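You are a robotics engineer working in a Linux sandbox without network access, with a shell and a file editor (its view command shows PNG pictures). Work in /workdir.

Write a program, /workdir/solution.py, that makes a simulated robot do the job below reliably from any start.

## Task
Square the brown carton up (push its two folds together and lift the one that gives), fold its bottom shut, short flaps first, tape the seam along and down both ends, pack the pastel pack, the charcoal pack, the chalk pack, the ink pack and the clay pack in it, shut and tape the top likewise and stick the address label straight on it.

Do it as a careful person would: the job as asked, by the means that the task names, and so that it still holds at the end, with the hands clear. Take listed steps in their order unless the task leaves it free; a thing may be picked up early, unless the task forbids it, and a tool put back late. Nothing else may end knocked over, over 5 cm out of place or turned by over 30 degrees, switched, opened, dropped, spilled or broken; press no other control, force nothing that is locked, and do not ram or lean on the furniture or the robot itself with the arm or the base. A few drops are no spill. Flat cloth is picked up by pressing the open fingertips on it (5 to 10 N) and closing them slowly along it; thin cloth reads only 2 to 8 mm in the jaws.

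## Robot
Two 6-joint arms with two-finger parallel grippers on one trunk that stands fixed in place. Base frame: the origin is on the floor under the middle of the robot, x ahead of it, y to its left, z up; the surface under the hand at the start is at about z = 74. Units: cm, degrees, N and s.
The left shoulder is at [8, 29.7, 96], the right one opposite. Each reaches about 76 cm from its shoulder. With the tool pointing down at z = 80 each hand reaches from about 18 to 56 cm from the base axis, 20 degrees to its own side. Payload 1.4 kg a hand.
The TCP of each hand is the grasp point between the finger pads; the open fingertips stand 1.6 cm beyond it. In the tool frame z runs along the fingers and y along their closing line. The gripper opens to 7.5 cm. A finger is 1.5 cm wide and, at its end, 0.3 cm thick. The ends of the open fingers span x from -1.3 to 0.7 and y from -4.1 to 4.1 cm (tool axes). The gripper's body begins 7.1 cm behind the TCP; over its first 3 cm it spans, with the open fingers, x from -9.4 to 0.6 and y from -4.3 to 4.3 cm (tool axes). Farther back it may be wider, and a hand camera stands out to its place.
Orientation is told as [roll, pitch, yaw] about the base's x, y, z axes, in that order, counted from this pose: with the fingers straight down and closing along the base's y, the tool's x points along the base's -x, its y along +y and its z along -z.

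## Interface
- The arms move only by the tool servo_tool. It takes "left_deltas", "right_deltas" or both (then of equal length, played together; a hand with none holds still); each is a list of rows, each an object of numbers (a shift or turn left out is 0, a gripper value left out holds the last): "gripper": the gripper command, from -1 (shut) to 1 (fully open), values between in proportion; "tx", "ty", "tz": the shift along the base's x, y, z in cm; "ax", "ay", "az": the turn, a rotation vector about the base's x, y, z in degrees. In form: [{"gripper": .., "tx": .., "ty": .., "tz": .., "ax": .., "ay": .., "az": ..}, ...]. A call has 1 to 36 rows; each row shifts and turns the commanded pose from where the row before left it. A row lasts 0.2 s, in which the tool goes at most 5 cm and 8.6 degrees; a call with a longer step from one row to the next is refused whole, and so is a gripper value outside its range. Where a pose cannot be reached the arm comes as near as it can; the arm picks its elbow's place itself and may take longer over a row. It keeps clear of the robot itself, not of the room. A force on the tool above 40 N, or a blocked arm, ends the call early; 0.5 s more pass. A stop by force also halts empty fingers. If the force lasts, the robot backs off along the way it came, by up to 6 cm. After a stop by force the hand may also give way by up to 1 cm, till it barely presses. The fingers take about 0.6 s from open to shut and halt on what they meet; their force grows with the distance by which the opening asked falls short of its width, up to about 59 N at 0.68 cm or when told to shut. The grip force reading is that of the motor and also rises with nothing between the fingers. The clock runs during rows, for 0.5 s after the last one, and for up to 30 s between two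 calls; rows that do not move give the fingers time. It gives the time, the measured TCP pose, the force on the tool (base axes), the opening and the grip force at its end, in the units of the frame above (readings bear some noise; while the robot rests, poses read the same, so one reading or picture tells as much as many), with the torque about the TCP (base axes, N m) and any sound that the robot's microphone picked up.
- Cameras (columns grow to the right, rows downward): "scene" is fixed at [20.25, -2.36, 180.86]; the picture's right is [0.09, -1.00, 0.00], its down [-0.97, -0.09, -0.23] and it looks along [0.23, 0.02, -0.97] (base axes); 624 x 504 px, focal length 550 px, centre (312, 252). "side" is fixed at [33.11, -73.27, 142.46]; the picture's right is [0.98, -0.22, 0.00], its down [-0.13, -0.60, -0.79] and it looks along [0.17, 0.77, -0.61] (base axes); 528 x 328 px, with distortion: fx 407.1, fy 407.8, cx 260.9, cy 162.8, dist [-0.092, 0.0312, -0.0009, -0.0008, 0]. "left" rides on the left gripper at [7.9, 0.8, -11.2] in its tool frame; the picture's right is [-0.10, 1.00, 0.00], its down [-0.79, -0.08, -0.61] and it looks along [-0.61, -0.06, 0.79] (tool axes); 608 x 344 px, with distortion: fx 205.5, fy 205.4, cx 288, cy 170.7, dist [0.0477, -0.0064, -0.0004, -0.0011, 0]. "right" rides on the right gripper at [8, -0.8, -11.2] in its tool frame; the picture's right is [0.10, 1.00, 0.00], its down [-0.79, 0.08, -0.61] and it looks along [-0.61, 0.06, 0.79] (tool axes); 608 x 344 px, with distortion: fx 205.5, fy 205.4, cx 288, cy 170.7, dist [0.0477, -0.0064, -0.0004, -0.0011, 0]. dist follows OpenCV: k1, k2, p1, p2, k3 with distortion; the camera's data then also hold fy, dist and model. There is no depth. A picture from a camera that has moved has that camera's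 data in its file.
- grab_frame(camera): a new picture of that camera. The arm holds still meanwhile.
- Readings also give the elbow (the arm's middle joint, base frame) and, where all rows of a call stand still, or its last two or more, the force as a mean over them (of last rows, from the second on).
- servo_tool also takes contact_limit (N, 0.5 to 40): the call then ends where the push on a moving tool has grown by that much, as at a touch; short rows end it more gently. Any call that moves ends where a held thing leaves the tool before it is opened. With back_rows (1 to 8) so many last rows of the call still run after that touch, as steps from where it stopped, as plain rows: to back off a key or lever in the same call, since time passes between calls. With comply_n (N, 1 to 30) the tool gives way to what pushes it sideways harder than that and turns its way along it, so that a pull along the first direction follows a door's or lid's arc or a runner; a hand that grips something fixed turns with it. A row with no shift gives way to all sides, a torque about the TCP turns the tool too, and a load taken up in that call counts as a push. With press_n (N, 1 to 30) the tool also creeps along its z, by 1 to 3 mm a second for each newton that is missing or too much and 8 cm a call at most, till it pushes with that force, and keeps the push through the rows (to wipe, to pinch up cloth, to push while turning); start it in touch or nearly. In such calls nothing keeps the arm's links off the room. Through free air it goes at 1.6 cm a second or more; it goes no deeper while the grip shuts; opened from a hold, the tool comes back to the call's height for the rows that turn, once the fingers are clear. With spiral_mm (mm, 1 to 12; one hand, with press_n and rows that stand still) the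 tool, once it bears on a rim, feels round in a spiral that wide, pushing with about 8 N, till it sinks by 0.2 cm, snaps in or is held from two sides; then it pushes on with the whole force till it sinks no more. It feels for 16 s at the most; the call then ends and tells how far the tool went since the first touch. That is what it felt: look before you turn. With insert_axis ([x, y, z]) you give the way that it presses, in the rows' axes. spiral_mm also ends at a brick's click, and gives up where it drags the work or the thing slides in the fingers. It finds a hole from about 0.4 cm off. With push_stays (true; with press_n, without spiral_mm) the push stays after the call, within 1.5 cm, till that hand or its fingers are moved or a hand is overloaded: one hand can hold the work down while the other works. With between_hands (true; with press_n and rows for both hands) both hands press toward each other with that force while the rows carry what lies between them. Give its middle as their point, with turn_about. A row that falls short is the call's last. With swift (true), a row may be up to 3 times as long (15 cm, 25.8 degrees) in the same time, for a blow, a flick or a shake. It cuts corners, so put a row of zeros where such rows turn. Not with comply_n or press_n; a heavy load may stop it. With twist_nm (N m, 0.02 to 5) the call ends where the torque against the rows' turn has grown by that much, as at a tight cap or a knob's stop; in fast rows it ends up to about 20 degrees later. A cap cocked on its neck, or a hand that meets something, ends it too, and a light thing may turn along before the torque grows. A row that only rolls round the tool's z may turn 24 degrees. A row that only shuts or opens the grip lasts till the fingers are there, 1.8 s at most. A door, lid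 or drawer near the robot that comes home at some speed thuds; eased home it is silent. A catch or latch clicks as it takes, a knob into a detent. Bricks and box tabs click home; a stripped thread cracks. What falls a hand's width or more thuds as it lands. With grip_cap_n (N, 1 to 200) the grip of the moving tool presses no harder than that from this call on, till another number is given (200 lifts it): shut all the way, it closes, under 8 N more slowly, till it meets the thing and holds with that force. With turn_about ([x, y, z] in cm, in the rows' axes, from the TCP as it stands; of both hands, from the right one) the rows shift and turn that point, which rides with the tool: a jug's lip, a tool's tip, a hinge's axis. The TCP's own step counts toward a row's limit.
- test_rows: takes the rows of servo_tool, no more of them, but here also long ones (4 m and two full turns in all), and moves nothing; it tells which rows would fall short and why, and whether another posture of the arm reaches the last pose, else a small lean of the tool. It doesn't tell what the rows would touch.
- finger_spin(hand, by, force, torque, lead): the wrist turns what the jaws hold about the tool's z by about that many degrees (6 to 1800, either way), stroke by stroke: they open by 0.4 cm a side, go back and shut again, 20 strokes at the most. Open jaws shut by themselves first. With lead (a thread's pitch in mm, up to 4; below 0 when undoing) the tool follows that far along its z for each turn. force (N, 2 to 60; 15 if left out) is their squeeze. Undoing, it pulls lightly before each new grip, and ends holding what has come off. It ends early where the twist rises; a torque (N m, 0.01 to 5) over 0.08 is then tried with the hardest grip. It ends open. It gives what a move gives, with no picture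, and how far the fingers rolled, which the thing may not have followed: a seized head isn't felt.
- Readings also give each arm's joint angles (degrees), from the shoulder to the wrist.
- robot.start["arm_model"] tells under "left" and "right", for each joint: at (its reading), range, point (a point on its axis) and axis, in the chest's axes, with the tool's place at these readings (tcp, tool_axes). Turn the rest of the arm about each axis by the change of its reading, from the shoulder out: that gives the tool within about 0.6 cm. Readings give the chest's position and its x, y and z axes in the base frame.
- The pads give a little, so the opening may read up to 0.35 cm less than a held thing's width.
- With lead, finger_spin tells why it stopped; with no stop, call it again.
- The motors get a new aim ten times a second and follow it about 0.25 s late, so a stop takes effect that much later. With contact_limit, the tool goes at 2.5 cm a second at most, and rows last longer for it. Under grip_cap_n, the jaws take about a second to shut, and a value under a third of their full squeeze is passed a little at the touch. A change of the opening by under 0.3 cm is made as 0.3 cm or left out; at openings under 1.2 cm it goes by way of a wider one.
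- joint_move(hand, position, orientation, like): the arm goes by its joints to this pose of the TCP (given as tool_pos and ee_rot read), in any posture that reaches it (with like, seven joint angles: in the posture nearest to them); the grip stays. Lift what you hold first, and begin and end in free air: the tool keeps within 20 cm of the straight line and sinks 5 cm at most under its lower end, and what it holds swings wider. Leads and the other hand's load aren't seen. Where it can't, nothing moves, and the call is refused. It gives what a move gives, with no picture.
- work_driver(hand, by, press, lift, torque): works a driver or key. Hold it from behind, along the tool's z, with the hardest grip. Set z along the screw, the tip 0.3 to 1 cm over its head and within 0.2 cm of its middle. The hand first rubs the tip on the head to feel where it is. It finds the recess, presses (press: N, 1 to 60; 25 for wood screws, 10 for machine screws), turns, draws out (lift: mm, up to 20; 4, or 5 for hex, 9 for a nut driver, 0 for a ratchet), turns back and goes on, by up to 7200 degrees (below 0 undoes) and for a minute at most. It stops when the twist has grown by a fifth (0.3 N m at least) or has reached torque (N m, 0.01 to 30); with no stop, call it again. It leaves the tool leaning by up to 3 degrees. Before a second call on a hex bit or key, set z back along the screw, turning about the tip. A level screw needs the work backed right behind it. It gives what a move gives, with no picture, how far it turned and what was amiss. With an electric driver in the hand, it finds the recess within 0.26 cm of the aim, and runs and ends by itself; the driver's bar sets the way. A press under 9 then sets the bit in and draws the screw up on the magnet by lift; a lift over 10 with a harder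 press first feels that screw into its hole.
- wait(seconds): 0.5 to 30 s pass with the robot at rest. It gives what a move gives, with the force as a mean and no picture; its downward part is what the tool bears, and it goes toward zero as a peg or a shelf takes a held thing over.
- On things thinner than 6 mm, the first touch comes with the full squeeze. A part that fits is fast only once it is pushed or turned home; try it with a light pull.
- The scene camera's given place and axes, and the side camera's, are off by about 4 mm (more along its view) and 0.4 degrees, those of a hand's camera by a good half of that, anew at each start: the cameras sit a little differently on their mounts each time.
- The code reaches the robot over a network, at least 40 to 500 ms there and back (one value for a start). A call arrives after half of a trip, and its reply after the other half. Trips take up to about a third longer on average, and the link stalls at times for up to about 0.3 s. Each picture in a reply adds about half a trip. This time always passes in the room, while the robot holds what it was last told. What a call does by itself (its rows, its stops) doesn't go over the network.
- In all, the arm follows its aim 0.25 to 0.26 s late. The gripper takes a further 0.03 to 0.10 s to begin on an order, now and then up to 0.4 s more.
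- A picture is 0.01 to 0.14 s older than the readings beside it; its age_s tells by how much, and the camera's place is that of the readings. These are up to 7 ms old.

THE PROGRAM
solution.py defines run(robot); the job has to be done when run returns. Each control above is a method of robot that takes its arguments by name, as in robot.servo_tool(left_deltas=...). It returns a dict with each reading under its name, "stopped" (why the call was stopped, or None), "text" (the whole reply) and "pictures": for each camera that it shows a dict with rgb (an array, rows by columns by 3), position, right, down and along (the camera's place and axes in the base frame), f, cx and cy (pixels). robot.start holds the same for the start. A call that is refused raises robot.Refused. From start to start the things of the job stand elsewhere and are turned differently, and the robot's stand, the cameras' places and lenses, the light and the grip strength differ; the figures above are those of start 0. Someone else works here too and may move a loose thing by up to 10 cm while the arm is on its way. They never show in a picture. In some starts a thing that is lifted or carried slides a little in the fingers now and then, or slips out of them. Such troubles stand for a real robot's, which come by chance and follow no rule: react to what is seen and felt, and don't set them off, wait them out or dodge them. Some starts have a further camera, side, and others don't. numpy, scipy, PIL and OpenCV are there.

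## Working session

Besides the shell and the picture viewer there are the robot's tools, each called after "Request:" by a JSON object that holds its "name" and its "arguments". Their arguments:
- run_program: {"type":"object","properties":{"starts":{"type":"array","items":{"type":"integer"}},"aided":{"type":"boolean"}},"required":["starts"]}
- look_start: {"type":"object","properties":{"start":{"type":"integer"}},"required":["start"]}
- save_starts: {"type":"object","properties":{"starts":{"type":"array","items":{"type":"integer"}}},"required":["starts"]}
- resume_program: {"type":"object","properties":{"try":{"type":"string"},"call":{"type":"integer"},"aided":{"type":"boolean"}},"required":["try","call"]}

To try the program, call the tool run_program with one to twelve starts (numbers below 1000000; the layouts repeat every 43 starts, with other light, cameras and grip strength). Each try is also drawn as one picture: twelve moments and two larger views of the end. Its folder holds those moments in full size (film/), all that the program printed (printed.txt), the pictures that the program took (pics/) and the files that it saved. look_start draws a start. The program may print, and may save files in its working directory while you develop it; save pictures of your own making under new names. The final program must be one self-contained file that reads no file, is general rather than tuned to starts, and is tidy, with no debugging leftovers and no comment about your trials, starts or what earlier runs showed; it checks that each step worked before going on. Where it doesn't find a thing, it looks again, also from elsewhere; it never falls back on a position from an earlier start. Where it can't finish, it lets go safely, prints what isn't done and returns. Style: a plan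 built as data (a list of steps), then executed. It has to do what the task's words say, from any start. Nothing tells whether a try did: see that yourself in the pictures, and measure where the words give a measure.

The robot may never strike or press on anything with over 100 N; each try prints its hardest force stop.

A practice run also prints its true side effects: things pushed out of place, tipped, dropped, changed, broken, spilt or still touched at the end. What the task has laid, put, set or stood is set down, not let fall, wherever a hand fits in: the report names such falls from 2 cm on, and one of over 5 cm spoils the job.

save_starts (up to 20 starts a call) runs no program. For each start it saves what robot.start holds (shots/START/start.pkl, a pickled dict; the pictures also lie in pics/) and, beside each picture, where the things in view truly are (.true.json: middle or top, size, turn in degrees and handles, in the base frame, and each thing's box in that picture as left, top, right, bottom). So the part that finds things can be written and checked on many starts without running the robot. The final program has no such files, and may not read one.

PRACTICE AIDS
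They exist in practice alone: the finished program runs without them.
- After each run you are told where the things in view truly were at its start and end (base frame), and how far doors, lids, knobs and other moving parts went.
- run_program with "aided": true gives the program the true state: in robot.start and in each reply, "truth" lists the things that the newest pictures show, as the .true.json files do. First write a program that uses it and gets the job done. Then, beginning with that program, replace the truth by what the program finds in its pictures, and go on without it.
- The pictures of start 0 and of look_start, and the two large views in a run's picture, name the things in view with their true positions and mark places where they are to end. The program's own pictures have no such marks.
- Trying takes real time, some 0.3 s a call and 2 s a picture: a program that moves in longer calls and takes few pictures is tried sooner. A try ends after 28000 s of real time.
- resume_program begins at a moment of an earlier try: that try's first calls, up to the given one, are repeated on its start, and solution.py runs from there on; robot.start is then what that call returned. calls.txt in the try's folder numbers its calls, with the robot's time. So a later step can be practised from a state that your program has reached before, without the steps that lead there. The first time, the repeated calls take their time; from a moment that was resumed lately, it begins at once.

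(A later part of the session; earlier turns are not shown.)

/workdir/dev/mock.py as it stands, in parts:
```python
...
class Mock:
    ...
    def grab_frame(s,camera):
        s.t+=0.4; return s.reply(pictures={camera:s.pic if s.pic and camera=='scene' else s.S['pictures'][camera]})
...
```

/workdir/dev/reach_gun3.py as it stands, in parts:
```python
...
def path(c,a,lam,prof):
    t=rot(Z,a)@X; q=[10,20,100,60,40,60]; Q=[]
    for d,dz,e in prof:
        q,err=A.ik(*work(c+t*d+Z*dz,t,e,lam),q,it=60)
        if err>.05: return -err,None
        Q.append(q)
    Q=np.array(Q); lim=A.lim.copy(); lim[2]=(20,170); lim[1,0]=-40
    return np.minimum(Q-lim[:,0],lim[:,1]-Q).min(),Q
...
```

```bash
cd /workdir; cat parts/p9_plan.py; ls runs/151_start136; ls runs/151_start136/film | head -30
```

```text
# ---------------------------------------------------------------- the label

LABEL_YAW, LABEL_ASIDE = 80, 2.8


def label_pose(edge, yaw, depth, pitch, skew):
    """The pose that holds a label so deep from the middle of its near edge, with the hand skewed in the label's plane."""
    ahead = turn(Z, yaw) @ X
    rotation = frame(cos(pitch) * ahead - sin(pitch) * Z, -Z) @ turn(Z, 90) @ turn(Y, skew)
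    return placing(0.8 * Z, edge + (depth - 0.8) * ahead, rotation)


def feeder_pose(place, depth, skew):
    return label_pose(on(place, (-LABEL[0] / 2, 0, 0), LABEL_Z), place[2], depth, 28, skew)


def choose_skew(job):
    """The hand's skew that leaves the arm the most room, at the feeder and over the carton."""
    def mark(skew):
        joints, gap = job.room("right", [feeder_pose(job.places["label"], depth, skew) for depth in (-2, 1.7)], 4.5, ("feeder",))
        over_lid = label_pose(on(job.places["carton"], (-LABEL[0] / 2, 0, 2), UPRIGHT), LABEL_YAW, 1.7, 30, skew)
        return min(joints, margin("right", over_lid), 12) + 3 * min(gap, 2) - 0.1 * abs(skew)

    return max(range(-35, 36, 5), key=mark)


def take_label(job):
    """Draws the label off its feeder by the end that stands over."""
    steer(job, LABEL_YAW, 1.8)
    job.find("label")
    for _ in range(3):
        place, job.skew = job.places["label"], choose_skew(job)
        before, at = (feeder_pose(place, depth, job.skew) for depth in (-2, 1.7))
        job.travel("right", before, width=4.5, hold=1)
        if not job.moved("label"):
            break
    job.settle("right", before[0])
    job.shift("right", at[0] - before[0], speed=1, hold=1)
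    job.settle("right", at[0])
    job.grip("right", 0, grip_cap_n=200)
    job.hold("right", "label", np.array([(x, 0, z, 1.5) for x in (-2.5, 2.5) for z in (3, 7, 10)]))
    job.line("right", shifted(at, 9 * (Z - axes(place)[0])), speed=1, hold=1)
    dbg(job, "label taken", job.skew, job.width("right"), "label")


def over_label(place, s, up, b=0):
    return placing(TIP, on(place, (s, b, up), UPRIGHT + LID), leaning(-60, 40))


def dab(job, place, s, b=0):
    """Presses a spot of the label with the left hand's fingertips."""
    pose = over_label(place, s, 0, b)
    job.line("left", over_label(place, s, 1.8, b), speed=1.5)
    job.line("left", pose, pushing("left", pose, TIP, -8 * Z), speed=1, hold=3)


def lay_label(job):
    """Lays the label along the lid, pins its free end and draws the right hand's fingers from under the other."""
    def held(s, up):
        return label_pose(on(place, (s, 0, up + 0.3), UPRIGHT + LID), place[2], 1.7, 30, job.skew)

    job.find("carton")
    for _ in range(3):
        carton = job.places["carton"]
        place = vec(*on(carton, (0, LABEL_ASIDE, 0))[:2], carton[2])
        job.travel("right", held(-3.5, 10), hold=1)
        if not job.moved("carton"):
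            break
    job.settle("right", held(-3.5, 10)[0])
    job.line("right", held(-3.5, 6.5), held(-5.2, 3.5), held(-5.7, 1.2), speed=1, hold=1)
    job.settle("right", held(-5.7, 1.2)[0], 0.3, 1)
    job.hold("right", None)
    view = job.view()
    seen = find_label(view, UPRIGHT + LID + 0.6, place)
    dbg(job, "label down", seen, place, "label")
    if seen is None and find_label(view, LABEL_Z, job.places["label"]) is not None:
        raise Failed("the label stayed on its feeder", back=1)
    if seen is not None and 4 < abs(wrap(seen[2] - place[2], 180)) < 25:
        place[2] -= wrap(seen[2] - place[2], 180)
        job.line("right", held(-5.7, 1.2), speed=1, spin=2, hold=1)
    job.travel("left", over_label(place, 4, 4), width=0, hold=1)
    dab(job, place, 4)
    job.line("right", held(-5.7, 1.8), width=1.6, hold=3)
    job.line("right", held(-8.5, 2.2), speed=0.6)
    job.line("right", held(-12.5, 3), held(-16, 6), speed=1.5)
    job.line("left", over_label(place, 4, 0), over_label(place, 4, 6))


def find_laid_label(job):
    job.park(*SIDE)
    carton = job.find("carton")
    for view in job.views("carton"):
        place = find_label(view, UPRIGHT + LID, carton)
        dbg(job, "label seen", place, carton, "label")
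        if place is not None:
            return vec(place[0], place[1], carton[2] + wrap(place[2] - carton[2], 180))
    raise Failed("the label is not to be seen on the lid")


def press_label(job):
    """Presses the label down all over, from its pinned end on, and looks whether it lies straight."""
    place = find_laid_label(job)
    job.travel("left", over_label(place, 2.5, 4), width=0, hold=1)
    for s, b in ((2.2, 0), (0, 0), (-2.2, 0), (-4.5, 0), (-4.5, 2.4), (0, 2.4), (4.5, 2.4), (4.5, -2.4), (0, -2.4), (-4.5, -2.4)):
        dab(job, place, s, b)
        job.line("left", over_label(place, s, 1.8, b))
    job.shift("left", 6 * Z)
    if abs(find_laid_label(job)[2] - job.places["carton"][2]) > 8:
        raise Failed("the label is askew")


# ---------------------------------------------------------------- the plan

PLAN = [
    ("look round", survey),
    *[(f"learn where the {hand} hand is", calibrate, hand) for hand in SIDE],
    ("clear the work place", clear_work_place),
    ("lay the gun ready", turn_gun),
    ("make room at the carton's left fold", clear_left_fold),
    ("square the carton up", square),
    ("stand it bottom up", stand_up),
    *[(f"fold the bottom's {name} short flap", fold_short, name) for name in ("right", "left")],
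    *[(f"fold the bottom's {name} long flap", fold_long, name) for name in ("far", "near")],
    ("tape the bottom", tape),
    ("lay the gun down", rest_gun),
    ("check the bottom's tape", check_tape, 90),
    ("turn it over", turn_over),
    *[(f"pack the {name} pack", pack, name) for name in PACKS],
    *[(f"fold the top's {name} short flap", fold_short, name) for name in ("right", "left")],
    *[(f"fold the top's {name} long flap", fold_long, name) for name in ("far", "near")],
    ("tape the top", tape),
    ("lay the gun down again", rest_gun),
    ("check the top's tape", check_tape, LABEL_YAW),
    ("take the label", take_label),
    ("lay the label on", lay_label),
    ("press the label down", press_label),
    ("put the gun back", return_gun),
]


def withdraw(job, hand):
    """Draws a hand back along its fingers, and lifts it till it is clear of the carton."""
    lifts = [shifted(backed(job.aim[hand], 4), up * Z) for up in (5, 9, 13, 17)]
    centres, radii = arm_balls(hand, inverse(hand, *stacked(lifts))[0], np.vstack([hand_balls(job.width(hand)), job.load[hand]]))
    clear = (block_distance(job.solids.get("carton", job.solids["table"]), centres) - radii).min(-1) > 1
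    job.line(hand, backed(job.aim[hand], 3), *lifts[:1 + np.r_[clear, True].argmax()], speed=2, may_stop=True)


def let_go(job):
    """Eases every push, puts down what the hands carry, and draws them back."""
    job.follow({hand: [job.pose(hand)] for hand in SIDE}, speed=1.5, may_stop=True)
    job.anchors.clear()
    job.adrift.update(SIDE)
    for hand in SIDE:
        if job.width(hand) < 1 and job.held[hand] != "label":
            job.hold(hand, None)
        if job.width(hand) > 0.1 and not job.held[hand]:
            job.grip(hand, min(job.width(hand) + 2, OPEN))
        if norm(job.aim[hand][0] - PARKED[hand][0]) > 3:
            withdraw(job, hand)
    if job.held["right"] == "gun":
        put_gun(job, choose_lay_place(job))
    if job.held["left"]:
        put_pack_back(job)
    job.park(*SIDE)


def attempt(job, words, step, *arguments):
    """Runs a step. Where it goes wrong, it tells the trouble."""
    try:
        step(job, *arguments)
    except Exception as trouble:
        dbg(job, "trouble")
        print(f"Could not {words}: {trouble}")
        return trouble
    return None


def execute(job, number=0):
    """Goes through the plan, with four tries for each step. Tells what is not done."""
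    tries, undone = [0] * len(PLAN), []
    while number < len(PLAN):
        dbg(job, "step", number)
        job.failures = tries[number]
        trouble = attempt(job, *PLAN[number])
        if trouble is None:
            dbg(job, "done", number)
            number += 1
            continue
        for _ in range(2):
            if attempt(job, "let go", let_go) is None:
                break
        tries[number] += 1
        if tries[number] < 4:
            number -= getattr(trouble, "back", 0)
        else:
            last = number + 1 if PLAN[number][1] in (check_tape, return_gun) else len(PLAN) - ("gun home" in job.places)
            undone += [words for words, *_ in PLAN[number:last]]
            number = last
    return undone


def run(robot):
    undone = execute(Job(robot))
    print("Not done: " + "; ".join(undone) if undone else "The carton is packed, taped and labelled.")
calls.txt
film
film.png
pics
printed.txt
solution.py
00_0s.png
01_536s.png
02_827s.png
03_984s.png
04_1079s.png
05_1122s.png
06_1246s.png
07_1270s.png
08_1284s.png
09_1304s.png
10_1382s.png
11_1407s.png
```

```bash
cd /workdir; cat dev/dv.py dev/whole.py; ls runs/151_start136/pics | sed -n 150,200p; grep -h "entry chalk\|lowered chalk\|stowed chalk" runs/150_*/printed.txt runs/149_*/printed.txt | cut -c1-200 | head -60
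```

```text
"""dev layer: loads the parts into one namespace, adds logging, truth and checkpoints"""
import glob, pickle, os, sys, time
for _f in sorted(glob.glob('/workdir/parts/p*.py')): exec(compile(open(_f).read(),_f,'exec'),globals())
np.set_printoptions(precision=2,suppress=True,linewidth=220)
V=vec
class DRig(Job):
    def __init__(s,robot,n=0):
        Job.__init__(s,robot); s.n=n; s.truth={}; s.k=0; s.heed(robot.start); s.log=[]; s.tag=''
    def __getstate__(s): return {k:v for k,v in s.__dict__.items() if k!='robot'}
    def heed(s,r):
        for t in r.get('truth') or []: s.truth[t['name']]=t
        if r.get('pictures'):
            s.last={t['name']:t for t in r.get('truth') or []}; s.aided=bool(s.truth)
            if 'scene' in r['pictures'] and s.last:
                c,yaw,_,_=true_carton(s,s.last)
                if c is not None and yaw==yaw: s.true_box=V(*c[:2],yaw)
    def call(s,control,**kw):
        s.n+=1; r=Rig.call(s,control,**kw); s.heed(r)
        for l in r.get('text','').split('\n'):
            if any(w in l.lower() for w in ('sound','heard','micro')): print('   SOUND [%d]'%s.n,l[:200])
        if control=='servo_tool' and 'out of reach' in r['text']: print('   !! [%d]'%s.n,[l[:200] for l in r['text'].split('\n') if 'out of reach' in l])
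        elif r.get('stopped') and 'contact_limit' not in kw:
            print('   !! [%d]'%s.n,r['stopped'][:110])
            for h in SIDE: s.show(h)
        return r
    def route(s,h,goal,width):
        w=Rig.route(s,h,goal,width); q=np.array([np.interp(np.linspace(0,3,31),range(4),j) for j in w.T]).T; c=s.clearance(h,q,width)
        if c[3:-3].min()<2: print('   route',h,'[%d] clearance'%s.n,c[::3].round(1))
        return w
    def show(s,h,tag=''):
        p,R=s.pose(h); q,m=inverse(h,*s.aim[h])
        print(f"[{s.n}] {tag} {h[0]} t{s.reading['clock']} p{p.round(1)} e{(p-s.aim[h][0]).round(1)} r{turn_between(s.aim[h][1],R).round(0)} m{m:.0f} F{s.force(h)} w{s.width(h)}")
    def pic(s,cam,name=''):
        r=s.call('grab_frame',camera=cam); P=r['pictures'][cam]; s.k+=1; name=f'p{s.k:03d}_{name}_{cam}'
        cv2.imwrite(name+'.png',P['rgb'][:,:,::-1])
        pickle.dump(dict(P=P,r={k:v for k,v in s.reading.items() if k not in('pictures','arm_model')},truth=r.get('truth'),aim=dict(s.aim),errors=s.errors,places=dict(s.places),n=s.n),open(name+'.pkl','wb'))
        return P
    def picture(s,camera): return s.pic(camera,s.tag)
    def save(s,name,extra=None):
        pickle.dump((s,extra),open(f'ck_{name}.pkl','wb')); print('CHECKPOINT',name,'call',s.n,'t',s.reading['clock'])
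    def box(s,tag='',cam='scene'):
        r=s.call('grab_frame',camera=cam); T={t['name']:t for t in r['truth']}
        W={k:V(*T[n]['centre']) for k,n in (('f','brown carton'),('b','brown carton back wall'),('l','brown carton left wall'),('r','brown carton right wall')) if n in T}
        ax=[T[n]['axis'] for n in T if n.endswith('wall')]
        fl=' '.join('%s%s%d'%(k[13],k.split()[3][0],round(t['now'])) for k,t in sorted(T.items()) if k.endswith('flap') and abs(t['now'])>1.5)
        c=(W['f']+W['b'])/2 if 'f' in W and 'b' in W else (W['l']+W['r'])/2 if 'l' in W and 'r' in W else None
        yaw=T['brown carton']['yaw']%180 if 'brown carton' in T else None
        if tag is not None: print(tag,'c',None if c is None else c.round(1),'yaw',yaw,'axis',ax[:1],'shear',s.truth['brown carton left wall']['now'],fl,'F',s.force('left').round(),s.force('right').round())
        return c,yaw
    def world(s):
        for k,t in s.truth.items():
            if k.endswith('pack') or k in('red tape gun','label feeder'):
                s.solids[k.split()[-2] if 'gun' not in k else 'gun']=block(t['centre'],V(*t['size'])/2,turn(Z,t['yaw']))
def old(robot,path):
    sys.path.insert(0,'/workdir/dev'); o=pickle.load(open('/workdir/runs/'+path,'rb'))
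    s=DRig.__new__(DRig); s.robot=type('R',(),{'start':o.r}); Rig.__init__(s,s.robot); s.robot=robot; s.aim=dict(o.cmd); s.n=o.n; s.truth=o.truth; s.k=0; return s
def resume(robot,path):
    s,extra=pickle.load(open('/workdir/runs/'+path,'rb')); s.robot=robot; s.k=0; s.__dict__.setdefault('sounds',''); s.__dict__.setdefault('adrift',set()); s.__dict__.setdefault('loosened',False); s.__dict__.setdefault('off_across',0); s.solids.pop('mount',0); s.solids.pop('mast',0); s.solids.update(BODY); return s,extra
import contextlib, traceback
@contextlib.contextmanager
def logged():
    with open('log.txt','w',buffering=1) as f, contextlib.redirect_stdout(f):
        try: yield
        except Exception: traceback.print_exc(file=f)
def true_place(g,k):
    t=g.truth.get({'label':'address label','gun':'red tape gun','flat':'brown carton'}.get(k,k+' pack'))
    if t is None: return None
    if k=='gun': return V(*t['handles'][0][:2],t['yaw'])
    if k=='flat': return V(*(V(*t['centre'])+7.5*V(cos(t['yaw']),sin(t['yaw']),0))[:2],t['yaw']+180)
    return V(*t['centre'][:2],t['yaw']+90)
def err(g,k,p=None):
    t=true_place(g,k); p=g.places.get(k) if p is None else p
    return None if t is None or p is None else V(*(p-t)[:2],wrap(p[2]-t[2],180)).round(1)
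def true_carton(g,T):
    W={k:V(*T[n]['centre']) for k,n in (('f','brown carton'),('b','brown carton back wall'),('l','brown carton left wall'),('r','brown carton right wall')) if n in T}
    c=(W['f']+W['b'])/2 if 'f' in W and 'b' in W else (W['l']+W['r'])/2 if 'l' in W and 'r' in W else None
    sh=g.truth.get('brown carton left wall',{}).get('now',90); yaw=T['brown carton']['yaw']%180 if 'brown carton' in T else np.nan
    fl=' '.join('%s%s%d'%(k[13],k.split()[3][0],round(t['now'])) for k,t in sorted(T.items()) if k.endswith('flap') and abs(t['now'])>2.5)
    return c,yaw,sh,fl
class Stop(BaseException): pass
def go(g,first=0,until=99,patience=99):
    g.until,g.patience,g.troubles=until,patience,0
    try: print("UNDONE",execute(g,first))
    except Stop: pass
def fmt(a): return '%.1f'%a if isinstance(a,(float,np.floating)) else str(a.round(1)) if isinstance(a,np.ndarray) else str([fmt(x) for x in a]).replace("'",'') if isinstance(a,(list,tuple)) else str(a)
def dbg(g,*a):
    if not isinstance(g,DRig): return
    if a[0]=='step': g.tag='s%02d'%a[1]; print('=====',a[1],PLAN[a[1]][0]); return
    if a[0]=='done':
        g.save('%02d'%a[1])
        if a[1]>=getattr(g,'until',99): raise Stop()
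        return
    if a[0]=='trouble':
        t=traceback.extract_tb(sys.exc_info()[2]); print('TROUBLE [%d]'%g.n,type(sys.exc_info()[1]).__name__,' > '.join('%s:%d'%(f.name,f.lineno) for f in t[1:])); g.troubles=getattr(g,'troubles',0)+1
        if g.troubles>getattr(g,'patience',99): print(sys.exc_info()[1]); raise Stop()
        return
    key=a[-1] if isinstance(a[-1],str) and a[-1] in('truth','roller','pack','label','gun','slide') and len(a)>1 else None; s=' '.join(fmt(x) for x in (a[:-1] if key else a)); x=''
    try:
        if a[0] in('seek','seek near') and a[2] is not None:
            if a[1] in('carton','tube'):
                c,yaw,sh,fl=true_carton(g,g.last)
                if c is not None: x='err %s shear %d %s'%(fmt(V(*(a[2][:2]-c[:2]),wrap(a[2][2]-yaw,180))),sh,fl)
            elif a[1]=='gun' and len(a[2])>3: G=g.last.get('red tape gun'); x='true %s %s tilt %s'%(fmt(V(*G['handles'][0])-GUN_Z*Z),G['yaw'],G['tilt']) if G else ''
            elif a[1] in('label','gun','flat',*PACKS): x='err %s'%err(g,a[1],a[2])
        if key and g.aided and key in getattr(g,'peek',()):
            g.call('grab_frame',camera='right' if key in('roller','gun') else 'scene'); T=g.last
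            if key=='truth': c,yaw,sh,fl=true_carton(g,T); x='| c %s yaw %.0f shear %.0f %s'%(fmt(c),yaw,sh,fl)
            if key=='roller' and 'red tape gun' in T:
                p=g.true_box; t,B=axes(p); G=T['red tape gun']; H=V(*G['handles'][0])-V(*p[:2],g.crease+LID); d=V(*G['centre'])-V(*G['handles'][0])
                z=complex(d@t,d[2]); z=z/abs(z)*np.sqrt(max(9.51**2-(d@B)**2,1))*np.exp(1j*np.radians(18.9))*23.76/9.51
                x='| true '+fmt(V(H@t+z.real,H[2]+z.imag,H@B+2.5*d@B,np.degrees(np.angle(-z))-8.47))
            if key=='gun':
                G=T['red tape gun']; P=compose(g.pose('right'),undo(g.grasp)); H=(V(*G['handles'][0])-P[0])@P[1]; C=(V(*G['centre'])-P[0])@P[1]; x='| handle %s centre-handle %s'%(fmt(H),fmt(C-H))
            if key=='slide':
                g.call('grab_frame',camera='left'); t=g.truth[a[1]+' pack']; x='| %s yaw %d tilt %d'%(fmt(V(*t['centre'])),t['yaw']+90,t['tilt'])
            if key in('pack','label'):
                if key=='pack': g.call('grab_frame',camera='left')
                t=g.truth[a[1]+' pack' if key=='pack' else 'address label']; p=g.true_box; A,B=axes(p); d=V(*t['centre'])-V(*p[:2],0)
                x='| s %.1f b %.1f z %s yaw %d tilt %d'%(d@A,d@B,t['foot_top_z'],wrap(t['yaw']+90-p[2],180),t['tilt'])
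        if key=='roller': x+=' F '+fmt(g.force('right'))
    except Exception as e: x='?'+repr(e)
    print('[%d t%d]'%(g.n,g.reading['clock']),s,x)
del run
def run_plan(g,first=0,last=99):
    """dev executor: no retries, a checkpoint after each step"""
    for i,(words,step,*args) in list(enumerate(PLAN))[first:last+1]:
        g.tag='s%02d'%i; print('=====',i,words); step(g,*args); g.save('%02d'%i)
def auto(robot,run,ck):
    return resume(robot,'%s_%s/ck_%02d.pkl'%(run,os.path.basename(os.getcwd()).split('_')[1],ck))[0]
import sys; sys.path.insert(0,'/workdir/dev')
from dv import *
def run(robot):
    with logged():
        g=DRig(robot); go(g,0,patience=4)
371_left.png
375_left.json
375_left.png
378_scene.json
378_scene.png
379_left.json
379_left.png
390_scene.json
390_scene.png
391_scene.json
391_scene.png
392_scene.json
392_scene.png
393_scene.json
393_scene.png
395_left.json
395_left.png
402_left.json
402_left.png
405_scene.json
405_scene.png
406_left.json
406_left.png
423_scene.json
423_scene.png
424_scene.json
424_scene.png
425_scene.json
425_scene.png
426_scene.json
426_scene.png
428_left.json
428_left.png
430_left.json
430_left.png
437_left.json
437_left.png
440_scene.json
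440_scene.png
461_scene.json
461_scene.png
462_scene.json
462_scene.png
464_left.json
464_left.png
466_left.json
466_left.png
473_left.json
473_left.png
476_scene.json
476_scene.png
```

```bash
cd /workdir; cp solution.py v/solution_151.py; grep -h -A1 "\] lowered" runs/14[0-9]_*/log.txt runs/150_*/log.txt runs/13[5-9]_*/log.txt | grep -v "^--" | python3 -c "
import sys,re
L=sys.stdin.read().split('\n')
rows=[]
for a,b in zip(L,L[1:]):
    m=re.search(r'lowered (\w+) \[([^\]]*)\] \[([^\]]*)\]',a); n=re.search(r'stowed (\w+) (\S+) \[([^\]]*)\]',b)
    if m and n: rows.append((m[1],[float(x) for x in m[2].split()],[float(x) for x in m[3].split()],float(n[2]),[float(x) for x in n[3].split()]))
import numpy as np
print(len(rows))
for k in ('pastel','charcoal','chalk','ink','clay'):
    R=[r for r in rows if r[0]==k]
    e=np.array([r[1] for r in R]); s=np.array([r[3] for r in R])
    print(k,len(R),'err pct',np.percentile(e,[0,10,50,90,100],axis=0).T.round(1).tolist(),'stowed',np.percentile(s,[0,10,50,90,100]).round(1))
for r in rows:
    if r[1][2]>0.6 or r[3]>0.9: print(r)
"
cat > dev/peek.py <<'E'
import sys; sys.path.insert(0,'/workdir/dev')
import cv2
def run(robot):
    print(robot.start['text'][:900])
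    for c in ('scene','left'):
        r=robot.grab_frame(camera=c)
        for t in r.get('truth') or []:
            if 'carton' in t['name'] or 'pack' in t['name']: print({k:v for k,v in t.items() if k in('name','centre','now','yaw','tilt','foot_top_z')})
E
cp dev/peek.py solution.py
```

```text
200
pastel 43 err pct [[-0.4, -0.4, -0.1, 0.1, 0.2], [-0.6, -0.5, -0.2, -0.0, 0.2], [0.8, 0.9, 1.1, 1.4, 1.5]] stowed [0.  0.4 0.8 1.1 1.4]
charcoal 43 err pct [[0.2, 0.4, 0.7, 1.0, 1.3], [-0.8, -0.7, -0.2, 0.0, 0.5], [0.5, 0.6, 0.9, 1.5, 2.2]] stowed [-0.1  0.2  0.7  1.1  2.8]
chalk 38 err pct [[-0.2, -0.1, 0.2, 0.5, 3.1], [-0.2, -0.2, 0.0, 0.2, 0.6], [0.2, 0.4, 0.8, 1.1, 4.9]] stowed [0.1 0.3 0.5 0.8 1. ]
ink 38 err pct [[-1.0, -0.9, -0.6, -0.2, 0.0], [-0.4, -0.2, 0.1, 0.3, 0.4], [0.1, 0.2, 0.5, 0.9, 2.1]] stowed [-0.2  0.1  0.5  0.9  1.4]
clay 38 err pct [[-0.2, -0.2, 0.0, 0.4, 1.9], [-0.4, 0.1, 0.2, 0.5, 0.6], [-0.6, -0.4, -0.1, 0.5, 3.2]] stowed [-0.3  0.3  0.6  0.9  1.1]
('pastel', [-0.0, -0.5, 1.3], [1.2, -0.3, 0.8], 1.2, [-1.8, -0.1, 7.4])
('charcoal', [1.3, -0.8, 0.8], [3.5, -2.5, 0.9], 1.1, [1.2, 0.5, 1.3])
('chalk', [0.7, 0.0, 1.2], [0.4, -0.3, 0.6], 0.7, [0.4, 0.5, 4.9])
('pastel', [0.1, -0.1, 1.1], [-1.2, 0.2, -0.2], 1.0, [-1.2, -0.7, 4.2])
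('charcoal', [0.9, -0.3, 0.9], [0.0, -1.0, 0.5], 1.0, [2.2, -1.6, 3.7])
('pastel', [-0.1, -0.2, 1.0], [0.4, -0.3, 0.8], 0.7, [-2.3, 0.4, 4.5])
('chalk', [0.2, 0.1, 0.8], [-0.2, 0.0, 0.3], 0.2, [-0.1, -0.2, 3.1])
('ink', [-0.3, 0.4, 0.7], [-2.2, 1.5, 0.6], 0.3, [-2.2, 1.0, 1.6])
('pastel', [0.1, -0.1, 1.1], [-0.2, -0.3, 0.9], 0.9, [-1.9, 1.4, 5.5])
('charcoal', [0.2, -0.1, 1.0], [0.7, -0.3, -0.5], 1.1, [-1.7, 0.9, 3.9])
('chalk', [0.3, -0.2, 1.0], [-1.1, 0.2, -0.3], 0.3, [2.2, -0.6, 3.2])
('pastel', [0.1, -0.1, 1.2], [-1.1, 0.0, -0.3], 0.6, [-1.3, 0.6, 5.6])
('charcoal', [0.6, -0.2, 1.1], [0.8, 0.0, 0.7], 0.2, [0.0, 0.9, 2.9])
('chalk', [0.3, 0.2, 1.0], [0.0, -0.3, 0.4], 0.6, [-0.5, 0.0, 4.4])
('pastel', [-0.1, -0.1, 0.8], [-1.1, -0.8, 2.2], 0.7, [-1.8, 0.7, 4.8])
('chalk', [-0.2, 0.3, 0.8], [0.6, 0.6, 0.1], 0.3, [0.8, 1.3, 4.5])
('pastel', [-0.3, -0.3, 1.3], [-0.2, -0.6, 0.5], 0.5, [-1.0, -0.4, 4.7])
('charcoal', [1.0, -0.1, 0.7], [1.2, -0.6, 0.2], 0.5, [2.6, -1.2, 4.2])
('chalk', [0.1, 0.1, 0.7], [1.1, -1.6, 0.1], 0.6, [0.5, 1.0, 3.1])
('pastel', [-0.0, -0.2, 1.2], [-0.3, -0.8, -0.4], 1.2, [-1.8, 0.1, 5.9])
('chalk', [0.1, 0.2, 0.8], [2.0, -0.5, -0.1], 0.7, [0.1, 1.4, 3.5])
('ink', [-0.5, 0.3, 0.7], [-1.9, 2.6, -0.7], 0.2, [-2.0, 0.2, 1.6])
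('pastel', [0.0, 0.1, 1.2], [-0.6, -1.0, 2.7], 0.4, [-1.4, 0.3, 2.8])
('charcoal', [0.8, -0.7, 0.6], [2.2, -1.4, -0.3], 1.1, [1.9, -1.8, 4.4])
('chalk', [0.1, 0.1, 1.1], [-0.2, -0.3, 0.6], 0.3, [0.9, 0.9, 2.8])
('pastel', [-0.1, -0.3, 1.0], [-1.2, 0.2, 0.5], 1.2, [-2.6, 0.8, 6.1])
('charcoal', [1.1, -0.1, 0.8], [0.8, -1.1, 0.9], 0.6, [1.8, -1.9, 6.0])
('clay', [-0.1, 0.4, -0.1], [3.8, -2.4, 2.3], 1.0, [1.0, 0.3, 3.3])
('pastel', [-0.0, -0.3, 1.0], [-0.7, 0.3, 0.4], 0.8, [-2.1, -0.7, 4.6])
('charcoal', [0.4, -0.0, 1.0], [0.4, -1.3, 1.7], 0.8, [0.5, -0.7, 3.7])
('chalk', [-0.1, 0.1, 0.2], [1.8, -0.8, 0.5], 1.0, [-0.3, -0.1, 4.2])
('pastel', [-0.1, -0.2, 1.1], [-0.1, -0.6, 0.8], 0.5, [-1.5, 0.1, 3.7])
('ink', [-0.5, 0.2, 0.4], [-2.8, 1.5, -0.2], 1.2, [-4.5, 3.5, 5.3])
('pastel', [0.2, -0.0, 1.2], [0.4, -0.1, 0.7], 1.1, [-0.6, -1.1, 5.6])
('charcoal', [1.0, -0.5, 1.2], [-0.8, -0.5, -0.1], -0.1, [0.4, 0.8, 1.4])
('chalk', [0.2, -0.0, 0.9], [0.9, 0.5, 0.5], 0.3, [-0.9, 0.0, 3.3])
('ink', [-0.2, -0.2, 0.8], [1.2, -0.9, -0.1], 0.3, [-1.3, -0.4, 1.3])
('pastel', [-0.1, -0.3, 0.9], [0.3, 0.0, 1.0], 0.8, [-2.9, 0.1, 4.9])
('charcoal', [0.8, -0.2, 0.9], [0.7, 0.9, 1.1], 0.3, [0.8, 0.4, 3.5])
('clay', [0.3, 0.3, 0.8], [0.5, 0.0, 0.7], 0.6, [0.0, -0.3, 4.1])
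('pastel', [-0.1, -0.0, 1.1], [0.6, -0.5, 0.5], 0.4, [-0.2, -0.6, 5.9])
('charcoal', [1.0, -0.7, 1.1], [0.1, 0.5, 1.8], 0.6, [0.2, -0.1, 2.2])
('chalk', [-0.0, -0.1, 1.3], [0.9, 0.5, 0.1], 0.4, [-0.3, 0.7, 4.9])
('ink', [-0.2, 0.1, 2.1], [-3.7, 3.2, 3.7], 0.2, [0.7, -1.9, 9.9])
('clay', [0.4, 0.2, 0.7], [3.4, -0.4, 1.6], 0.5, [0.5, 0.0, 0.7])
('pastel', [-0.0, -0.0, 1.3], [-0.2, -0.8, 2.2], 0.7, [-1.0, 0.0, 4.7])
('pastel', [-0.4, -0.3, 1.1], [-0.6, -0.6, 0.5], 0.9, [-1.7, -0.3, 4.8])
('pastel', [-0.1, -0.2, 0.9], [-0.6, -0.9, 0.7], -0.0, [-0.7, -0.9, 1.7])
('pastel', [-0.3, -0.5, 1.1], [-0.7, 0.1, 1.6], 0.6, [-2.5, -0.3, 6.4])
('charcoal', [0.3, -0.2, 1.0], [0.2, 0.2, 0.9], 0.2, [1.3, 0.8, 4.3])
('chalk', [0.2, -0.2, 1.0], [0.2, -0.1, 1.5], 0.4, [0.6, 0.3, 4.1])
('pastel', [0.0, 0.1, 1.4], [-0.1, 0.0, 2.0], 0.8, [-1.3, 0.2, 6.3])
('charcoal', [0.7, -0.5, 0.7], [0.5, -0.4, 0.2], 1.1, [1.4, -1.6, 4.1])
('chalk', [0.2, 0.0, 0.9], [-1.2, -0.3, 0.4], 0.5, [0.2, 0.9, 3.5])
('clay', [0.1, -0.1, 0.7], [0.6, -0.7, 0.0], -0.0, [-0.2, -0.1, 3.3])
('pastel', [0.1, -0.1, 0.9], [-0.3, 0.1, 0.7], 0.9, [-1.7, -0.5, 5.0])
('charcoal', [0.8, 0.1, 0.8], [-0.1, 1.0, 0.9], 0.6, [1.7, -0.4, 5.4])
('chalk', [0.5, 0.2, 1.1], [0.2, -0.6, 0.3], 0.1, [0.7, 0.8, 3.8])
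('ink', [-0.5, -0.2, 0.8], [-1.3, 1.0, 0.2], 0.0, [-0.9, -0.1, 0.4])
('pastel', [-0.1, -0.4, 1.1], [-0.1, -0.7, 0.5], 0.7, [-3.1, -1.0, 5.8])
('charcoal', [1.0, -0.8, 0.9], [2.3, 0.7, 1.3], 1.0, [1.5, -1.7, 4.5])
('pastel', [-0.0, -0.4, 1.4], [-0.3, 0.4, 0.1], 0.5, [-1.3, -0.8, 2.9])
('charcoal', [0.6, -0.5, 1.2], [1.1, -0.1, 0.7], 0.4, [-0.5, 0.4, 4.6])
('pastel', [-0.2, -0.2, 1.1], [0.1, -1.0, 0.9], 0.6, [-0.9, -0.5, 5.2])
('charcoal', [0.4, 0.5, 1.3], [0.6, -0.7, 2.3], 0.7, [-0.9, 1.4, 3.0])
('chalk', [0.4, 0.3, 1.0], [0.0, -0.5, 0.9], 0.4, [0.4, 0.7, 3.4])
('ink', [0.0, -0.4, 1.3], [-0.4, -0.1, 0.5], -0.2, [-0.6, 0.2, 2.1])
('pastel', [0.2, 0.1, 1.1], [-0.6, 0.3, 1.3], 1.0, [-0.3, -0.9, 5.3])
('pastel', [-0.1, -0.2, 1.0], [0.4, -0.3, 0.3], 0.9, [-3.9, 0.6, 5.3])
('clay', [0.5, 0.5, 0.1], [2.2, 0.0, 2.8], 1.1, [3.3, 0.4, 7.6])
('pastel', [-0.0, -0.3, 0.9], [-1.1, -1.0, 0.6], 0.7, [-0.7, 0.0, 4.6])
('charcoal', [0.9, -0.1, 0.7], [1.3, -0.6, 0.8], 0.4, [2.6, -0.9, 5.1])
('pastel', [0.0, -0.0, 1.0], [-1.3, -0.4, 1.2], 0.6, [-0.1, -1.8, 4.5])
('charcoal', [0.5, -0.1, 1.2], [0.2, -0.3, 1.4], -0.0, [0.8, 0.8, 1.7])
('ink', [-0.6, 0.3, 1.8], [-4.5, 2.9, 5.0], 0.1, [-1.8, 1.0, 6.7])
('pastel', [-0.3, -0.5, 1.1], [-1.1, -0.3, 0.7], 0.8, [-0.1, -0.8, 4.4])
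('charcoal', [1.0, -0.3, 1.1], [0.7, -0.2, 0.5], 0.7, [2.8, -2.9, 8.0])
('ink', [-0.2, 0.0, 0.9], [-0.6, -0.8, 0.3], 0.2, [-0.2, -1.7, 3.7])
('pastel', [-0.1, 0.0, 1.1], [-0.4, -0.8, 1.9], 0.9, [-1.6, 1.1, 5.3])
('charcoal', [0.6, -0.4, 0.8], [1.3, -0.2, 0.3], 0.5, [2.6, -1.2, 5.4])
('chalk', [0.2, 0.0, 1.0], [1.2, 0.6, -0.1], 0.2, [0.1, 0.8, 3.9])
('pastel', [0.0, -0.1, 1.0], [-0.8, -0.3, 0.9], 0.9, [-0.5, 0.4, 3.6])
('charcoal', [0.9, -0.3, 1.1], [0.8, -0.4, -0.1], 0.5, [0.8, -0.3, 4.1])
('chalk', [0.1, -0.2, 0.8], [0.9, 0.0, 0.1], 0.5, [0.6, 0.1, 2.9])
('pastel', [-0.1, -0.1, 1.3], [-0.3, 0.5, 0.6], 0.3, [-1.6, -1.2, 2.8])
('charcoal', [0.7, -0.2, 0.8], [0.8, -0.9, 0.6], -0.1, [1.0, -1.3, 1.0])
('pastel', [0.1, -0.6, 1.1], [0.3, -0.7, 0.5], 1.0, [-1.3, -1.2, 6.9])
('charcoal', [0.6, 0.0, 0.9], [1.6, -0.4, 1.1], 0.7, [-1.5, 1.1, 4.4])
('pastel', [-0.1, -0.4, 1.4], [-0.3, -0.6, 0.5], 1.0, [-2.0, -0.7, 5.1])
('ink', [-0.4, 0.1, 0.6], [-2.6, 3.2, -0.3], 1.4, [-2.1, 1.6, 5.9])
('pastel', [-0.0, -0.5, 1.4], [-0.5, -0.5, 0.5], 0.5, [-0.2, 0.0, 3.0])
('charcoal', [0.5, -0.5, 1.2], [0.1, -0.4, 1.5], 0.5, [1.0, -1.1, 4.4])
('chalk', [0.6, 0.1, 0.8], [1.0, -0.4, 0.3], 0.6, [2.5, 0.2, 4.7])
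('pastel', [0.2, -0.1, 1.1], [-0.4, -0.6, 0.8], 0.4, [-1.7, -0.6, 3.4])
('charcoal', [0.9, -0.4, 0.9], [1.6, 0.7, 1.0], 0.3, [0.6, 0.9, 1.5])
('chalk', [0.2, -0.1, 1.0], [0.4, 0.9, 1.1], 0.3, [-0.4, 2.5, 4.6])
('pastel', [0.0, 0.2, 1.3], [-0.8, -0.2, 2.8], 0.5, [-2.7, 0.0, 5.3])
('charcoal', [0.4, -0.0, 0.8], [0.2, -1.8, 0.4], 0.8, [0.6, -0.6, 3.5])
('pastel', [-0.4, -0.6, 1.5], [-0.2, -1.2, 0.5], 1.4, [-4.2, 1.3, 6.7])
('charcoal', [0.8, -0.0, 2.2], [-1.0, -0.1, 1.8], 2.7, [1.3, -2.0, 15.8])
('charcoal', [0.7, -0.7, 1.6], [0.3, 0.1, 0.7], 1.6, [0.0, -0.4, 6.1])
('charcoal', [0.8, -0.2, 1.9], [-4.9, 3.8, 1.1], 2.8, [-1.8, 1.2, 12.6])
('charcoal', [0.8, -0.5, 1.5], [-0.3, 0.3, 1.2], 0.9, [1.4, 0.2, 2.2])
('chalk', [3.1, -0.0, 4.9], [0.1, 0.3, 15.8], 0.7, [2.4, 0.3, 19.8])
('ink', [-0.4, -0.3, 0.4], [-3.6, 4.1, -0.9], 1.4, [-6.7, 4.6, 3.2])
('clay', [1.9, -0.4, 3.2], [-4.2, 4.3, 5.9], -0.3, [4.0, 0.3, 11.9])
('pastel', [-0.2, -0.2, 1.5], [-0.5, 0.5, 0.6], 0.5, [-1.8, -0.4, 3.9])
('charcoal', [0.5, -0.1, 1.6], [0.7, 0.1, 0.5], 0.6, [-1.3, 1.7, 3.7])
('chalk', [0.2, 0.0, 1.3], [1.3, -0.5, 0.7], 0.1, [0.5, 0.7, 3.1])
('ink', [-0.6, 0.3, 0.9], [-3.0, 3.5, -0.9], 0.5, [-3.4, 0.6, 2.0])
('pastel', [-0.4, -0.3, 1.0], [-0.5, -0.7, 0.9], 1.1, [-1.9, -0.2, 5.5])
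('charcoal', [0.7, -0.4, 0.9], [1.6, -0.6, 1.2], 0.3, [2.6, -1.0, 5.7])
('chalk', [0.1, -0.2, 1.0], [0.7, 0.0, 0.0], 0.6, [1.3, 1.0, 4.6])
('pastel', [0.1, -0.1, 1.0], [-0.8, -0.1, 0.8], 0.3, [0.1, -0.7, 6.0])
('charcoal', [0.9, -0.6, 0.8], [0.0, -0.3, 0.8], 0.4, [2.6, -2.9, 8.4])
('chalk', [0.2, 0.0, 1.0], [0.9, -0.3, 0.8], 0.5, [1.6, 0.7, 5.1])
('pastel', [-0.4, -0.5, 1.1], [0.2, -0.2, 1.4], 1.1, [-2.2, 0.2, 5.4])
('charcoal', [0.4, -0.2, 0.7], [0.0, -0.5, -0.3], 0.8, [0.7, -1.4, 3.6])
('chalk', [0.3, -0.0, 0.8], [0.7, 0.6, 0.3], 0.5, [-0.3, 0.8, 2.7])
('pastel', [-0.4, -0.5, 1.2], [-0.4, -0.3, 0.4], 0.8, [-0.8, -1.2, 5.2])
('charcoal', [0.5, -0.0, 1.1], [0.7, 0.5, 0.2], 0.9, [1.3, 2.0, 3.0])
('ink', [-0.4, 0.1, 0.9], [-2.2, 2.8, -0.5], 0.9, [-3.7, 2.7, 3.8])
```

Request:
{"name": "resume_program", "arguments": {"try": "151_start136", "call": 412, "aided": true}}

```text
start 136: the program ran to its end; ended at 711 s after 2 calls; force stops 0; side effects: chalk pack is still touched; parcel back top is still touched; picture: runs/152_start136/film.png
truly, at the start (base frame, cm): brown carton middle [39.1, 5.5, 74.2], turned -94.0 degrees; pastel pack middle [32.9, 24.0, 75.2], turned 72.0 degrees; brown carton inside top [34.7, 5.8, 81.8], turned -94.0 degrees; charcoal pack middle [49.1, 24.5, 75.1], turned -175.0 degrees; chalk pack middle [62.3, 28.7, 75.4], turned -6.0 degrees; ink pack middle [41.4, 35.8, 76.0], turned -29.0 degrees; clay pack middle [61.5, 14.7, 75.2], turned -25.0 degrees; address label middle [63.0, -21.6, 81.5], turned -92.0 degrees; brown carton back bottom flap middle [29.1, -8.8, 75.1], turned to 0.0 degrees (shut 90.0, open 0.0); brown carton right bottom flap middle [29.2, -12.4, 74.4], turned to -0.0 degrees (shut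 90.0, open 0.0); brown carton front bottom flap middle [30.2, 6.1, 74.2], turned to 0.0 degrees (shut 90.0, open 0.0); brown carton back wall middle [38.0, -9.5, 75.1], turned to 178.0 degrees (shut 90.0, open 0.0); brown carton left bottom flap middle [30.9, 9.6, 74.8], turned to 0.0 degrees (shut 90.0, open 0.0); brown carton right wall middle [37.7, -13.0, 74.4], turned to 2.0 degrees (shut 90.0, open 0.0); brown carton left wall middle [39.4, 9.0, 74.8], turned to 2.0 degrees (shut 90.0, open 0.0); brown carton back top flap middle [46.8, -10.2, 75.1], turned to 0.0 degrees (shut 90.0, open 0.0)
truly, at the end (base frame, cm): brown carton middle [32.3, 1.8, 79.4], turned 88.0 degrees; pastel pack middle [42.8, 1.5, 76.0], turned -2.0 degrees; brown carton inside top [39.9, 1.5, 74.8], turned 88.0 degrees; charcoal pack middle [36.2, 2.2, 75.9], turned 179.0 degrees; chalk pack middle [41.1, 1.2, 83.7], turned 84.0 degrees; ink pack middle [41.4, 35.8, 76.0], turned -29.0 degrees; clay pack middle [61.5, 14.7, 75.2], turned -25.0 degrees; address label middle [63.0, -21.6, 81.5], turned -92.0 degrees; brown carton back top flap middle [47.7, 1.0, 88.1], turned to 0.4 degrees (shut 90.0, open 0.0); brown carton back wall middle [47.6, 1.0, 79.2], turned to 89.5 degrees (shut 90.0, open 0.0); brown carton front top flap middle [32.3, 1.8, 88.3], turned to -0.2 degrees (shut 90.0, open 0.0); brown carton back bottom flap middle [43.8, 1.2, 74.2], turned to 90.3 degrees (shut 90.0, open 0.0); brown carton front bottom flap middle [36.0, 1.6, 74.3], turned to 90.3 degrees (shut 90.0, open 0.0); brown carton left top flap middle [39.6, -9.9, 87.8], turned to -1.4 degrees (shut 90.0, open 0.0); brown carton right top flap middle [40.5, 12.7, 87.8], turned to -1.5 degrees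 (shut 90.0, open 0.0); brown carton left bottom flap middle [39.6, -6.0, 74.6], turned to 90.0 degrees (shut 90.0, open 0.0)
truly, parts that move: brown carton back bottom flap turns from 90 (shut) to 0 (open) degrees: 0 at the start, -0.2 to 90.7 on the way, 90.3 at the end; brown carton right bottom flap turns from 90 (shut) to 0 (open) degrees: -0 at the start, -1.9 to 166.4 on the way, 90 at the end; brown carton front bottom flap turns from 90 (shut) to 0 (open) degrees: 0 at the start, -16.9 to 90.8 on the way, 90.3 at the end; brown carton back wall turns from 90 (shut) to 0 (open) degrees: 178 at the start, 45 to 178 on the way, 89.5 at the end; brown carton left bottom flap turns from 90 (shut) to 0 (open) degrees: 0 at the start, 0 to 161.4 on the way, 90 at the end; brown carton right wall turns from 90 (shut) to 0 (open) degrees: 2 at the start, 2 to 102.7 on the way, 90.5 at the end; brown carton left wall turns from 90 (shut) to 0 (open) degrees: 2 at the start, 2 to 135 on the way, 90.5 at the end; brown carton back top flap turns from 90 (shut) to 0 (open) degrees: 0 at the start, -1.5 to 2.2 on the way, 0.4 at the end
tilt': 0, 'foot_top_z': [74.7, 77.2]}
{'name': 'brown carton inside', 'yaw': 88.0}
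{'name': 'charcoal pack', 'centre': [36.2, 2.2, 75.9], 'yaw': 179.0, 'tilt': 0, 'foot_top_z': [74.8, 77.0]}
{'name': 'chalk pack', 'centre': [41.1, 1.2, 83.7], 'yaw': 84.0, 'tilt': 21, 'foot_top_z': [80.7, 86.8]}
{'name': 'ink pack', 'centre': [41.4, 35.8, 76.0], 'yaw': -29.0, 'tilt': 0, 'foot_top_z': [74.0, 78.0]}
{'name': 'clay pack', 'centre': [61.5, 14.7, 75.2], 'yaw': -25.0, 'tilt': 0, 'foot_top_z': [74.0, 76.4]}
{'name': 'brown carton back top flap', 'centre': [47.7, 1.0, 88.1], 'now': 0.4}
{'name': 'brown carton back wall', 'centre': [47.6, 1.0, 79.2], 'now': 89.5}
{'name': 'brown carton front top flap', 'centre': [32.3, 1.8, 88.2], 'now': -0.2}
{'name': 'brown carton back bottom flap', 'centre': [43.8, 1.2, 74.2], 'now': 90.3}
{'name': 'brown carton front bottom flap', 'centre': [36.0, 1.6, 74.3], 'now': 90.3}
{'name': 'brown carton left top flap', 'centre': [39.6, -9.9, 87.8], 'now': -1.4}
{'name': 'brown carton right top flap', 'centre': [40.5, 12.7, 87.8], 'now': -1.5}
{'name': 'brown carton left bottom flap', 'centre': [39.6, -6.0, 74.6], 'now': 90.0}
{'name': 'brown carton', 'centre': [32.3, 1.8, 79.4], 'yaw': 88.0, 'tilt': 91, 'foot_top_z': [74.3, 84.4]}
{'name': 'pastel pack', 'centre': [42.8, 1.5, 76.0], 'yaw': -2.0, 'tilt': 1, 'foot_top_z': [74.7, 77.2]}
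{'name': 'brown carton inside', 'yaw': 88.0}
{'name': 'charcoal pack', 'centre': [36.2, 2.2, 75.9], 'yaw': 179.0, 'tilt': 1, 'foot_top_z': [74.8, 77.1]}
{'name': 'chalk pack', 'centre': [41.1, 1.2, 83.7], 'yaw': 84.0, 'tilt': 21, 'foot_top_z': [80.7, 86.8]}
{'name': 'ink pack', 'centre': [41.4, 35.8, 76.0], 'yaw': -29.0, 'tilt': 0, 'foot_top_z': [74.0, 78.0]}
{'name': 'clay pack', 'centre': [61.5, 14.7, 75.2], 'yaw': -25.0, 'tilt': 0, 'foot_top_z': [74.0, 76.4]}
{'name': 'brown carton back top flap', 'centre': [47.7, 1.0, 88.1], 'now': 0.4}
{'name': 'brown carton back wall', 'centre': [47.6, 1.0, 79.2], 'now': 89.5}
{'name': 'brown carton front top flap', 'centre': [32.3, 1.8, 88.2], 'now': -0.2}
{'name': 'brown carton back bottom flap', 'centre': [43.8, 1.2, 74.2], 'now': 90.3}
{'name': 'brown carton front bottom flap', 'centre': [36.0, 1.6, 74.3], 'now': 90.3}
{'name': 'brown carton left top flap', 'centre': [39.6, -9.9, 87.8], 'now': -1.4}
{'name': 'brown carton right top flap', 'centre': [40.5, 12.7, 87.8], 'now': -1.5}
{'name': 'brown carton left bottom flap', 'centre': [39.6, -6.0, 74.6], 'now': 90.0}
```

```bash
cd /workdir; cp v/solution_151.py solution.py; head -c 1100 runs/152_start136/printed.txt; ls runs/152_start136/pics | tail; ls runs/152_start136/film; grep -h "lowered chalk \[3.1\|lowered chalk \[ 3.1\|lowered clay \[ 1.9" -l runs/1[345]*/log.txt
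```

```text
clock: 711.0
left_tool_pos: [40.0, 3.22, 83.89]
left_ee_rot: [3.9, -10.9, -7.6]
left_force: [1.2, 0.8, 20.0]
left_moment: [0.75, -1.65, -0.02]
left_width: 5.46
left_finger_force: 13.7
left_joint angles: [38.7, 42.3, 0.0, 78.0, 52.4, 99.0, 30.9]
left_elbow: [21.4, 17.59, 115.47]
right_tool_pos: [38.63, -20.45, 93.8]
right_ee_rot: [-12.8, -50.2, 97.6]
right_force: [0.9, -0.8, 0.0]
right_moment: [-0.01, 0.0, -0.05]
right_width: 0.0
right_finger_force: 45.4
right_joint angles: [-0.9, 6.3, 0.0, 114.5, 49.4, 39.4, -87.8]
right_elbow: [10.88, -30.09, 122.2]
left joints allow a turn about the tool's z of: [160.0, -80.0]
chest position: [-0.03, 0.0, 95.98]
chest axes: [[1.0, 0.0, 0.0003], [0.0, 1.0, 0.0], [-0.0003, 0.0, 1.0]]
{'name': 'brown carton', 'centre': [32.3, 1.8, 79.4], 'yaw': 88.0, 'tilt': 90, 'foot_top_z': [74.3, 84.4]}
{'name': 'pastel pack', 'centre': [42.8, 1.5, 76.0], 'yaw': -2.0, 'tilt': 0, 'foot_top_z': [74.7, 77.2]}
{'name': 'brown carton inside', 'yaw': 88.0}
{'name': 'charcoal pack', 'centre': [36.2, 2.2, 75.9], 'yaw': 179.0, 'tilt': 0, 'foot_top_z': [74.8, 77.0]}
{'name':462_scene.json
462_scene.png
463_left.json
463_left.png
00_0s.png
01_33s.png
02_68s.png
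03_92s.png
04_123s.png
05_192s.png
06_240s.png
07_331s.png
08_417s.png
09_517s.png
10_711s.png
11_711s.png
runs/139_start50/log.txt
```

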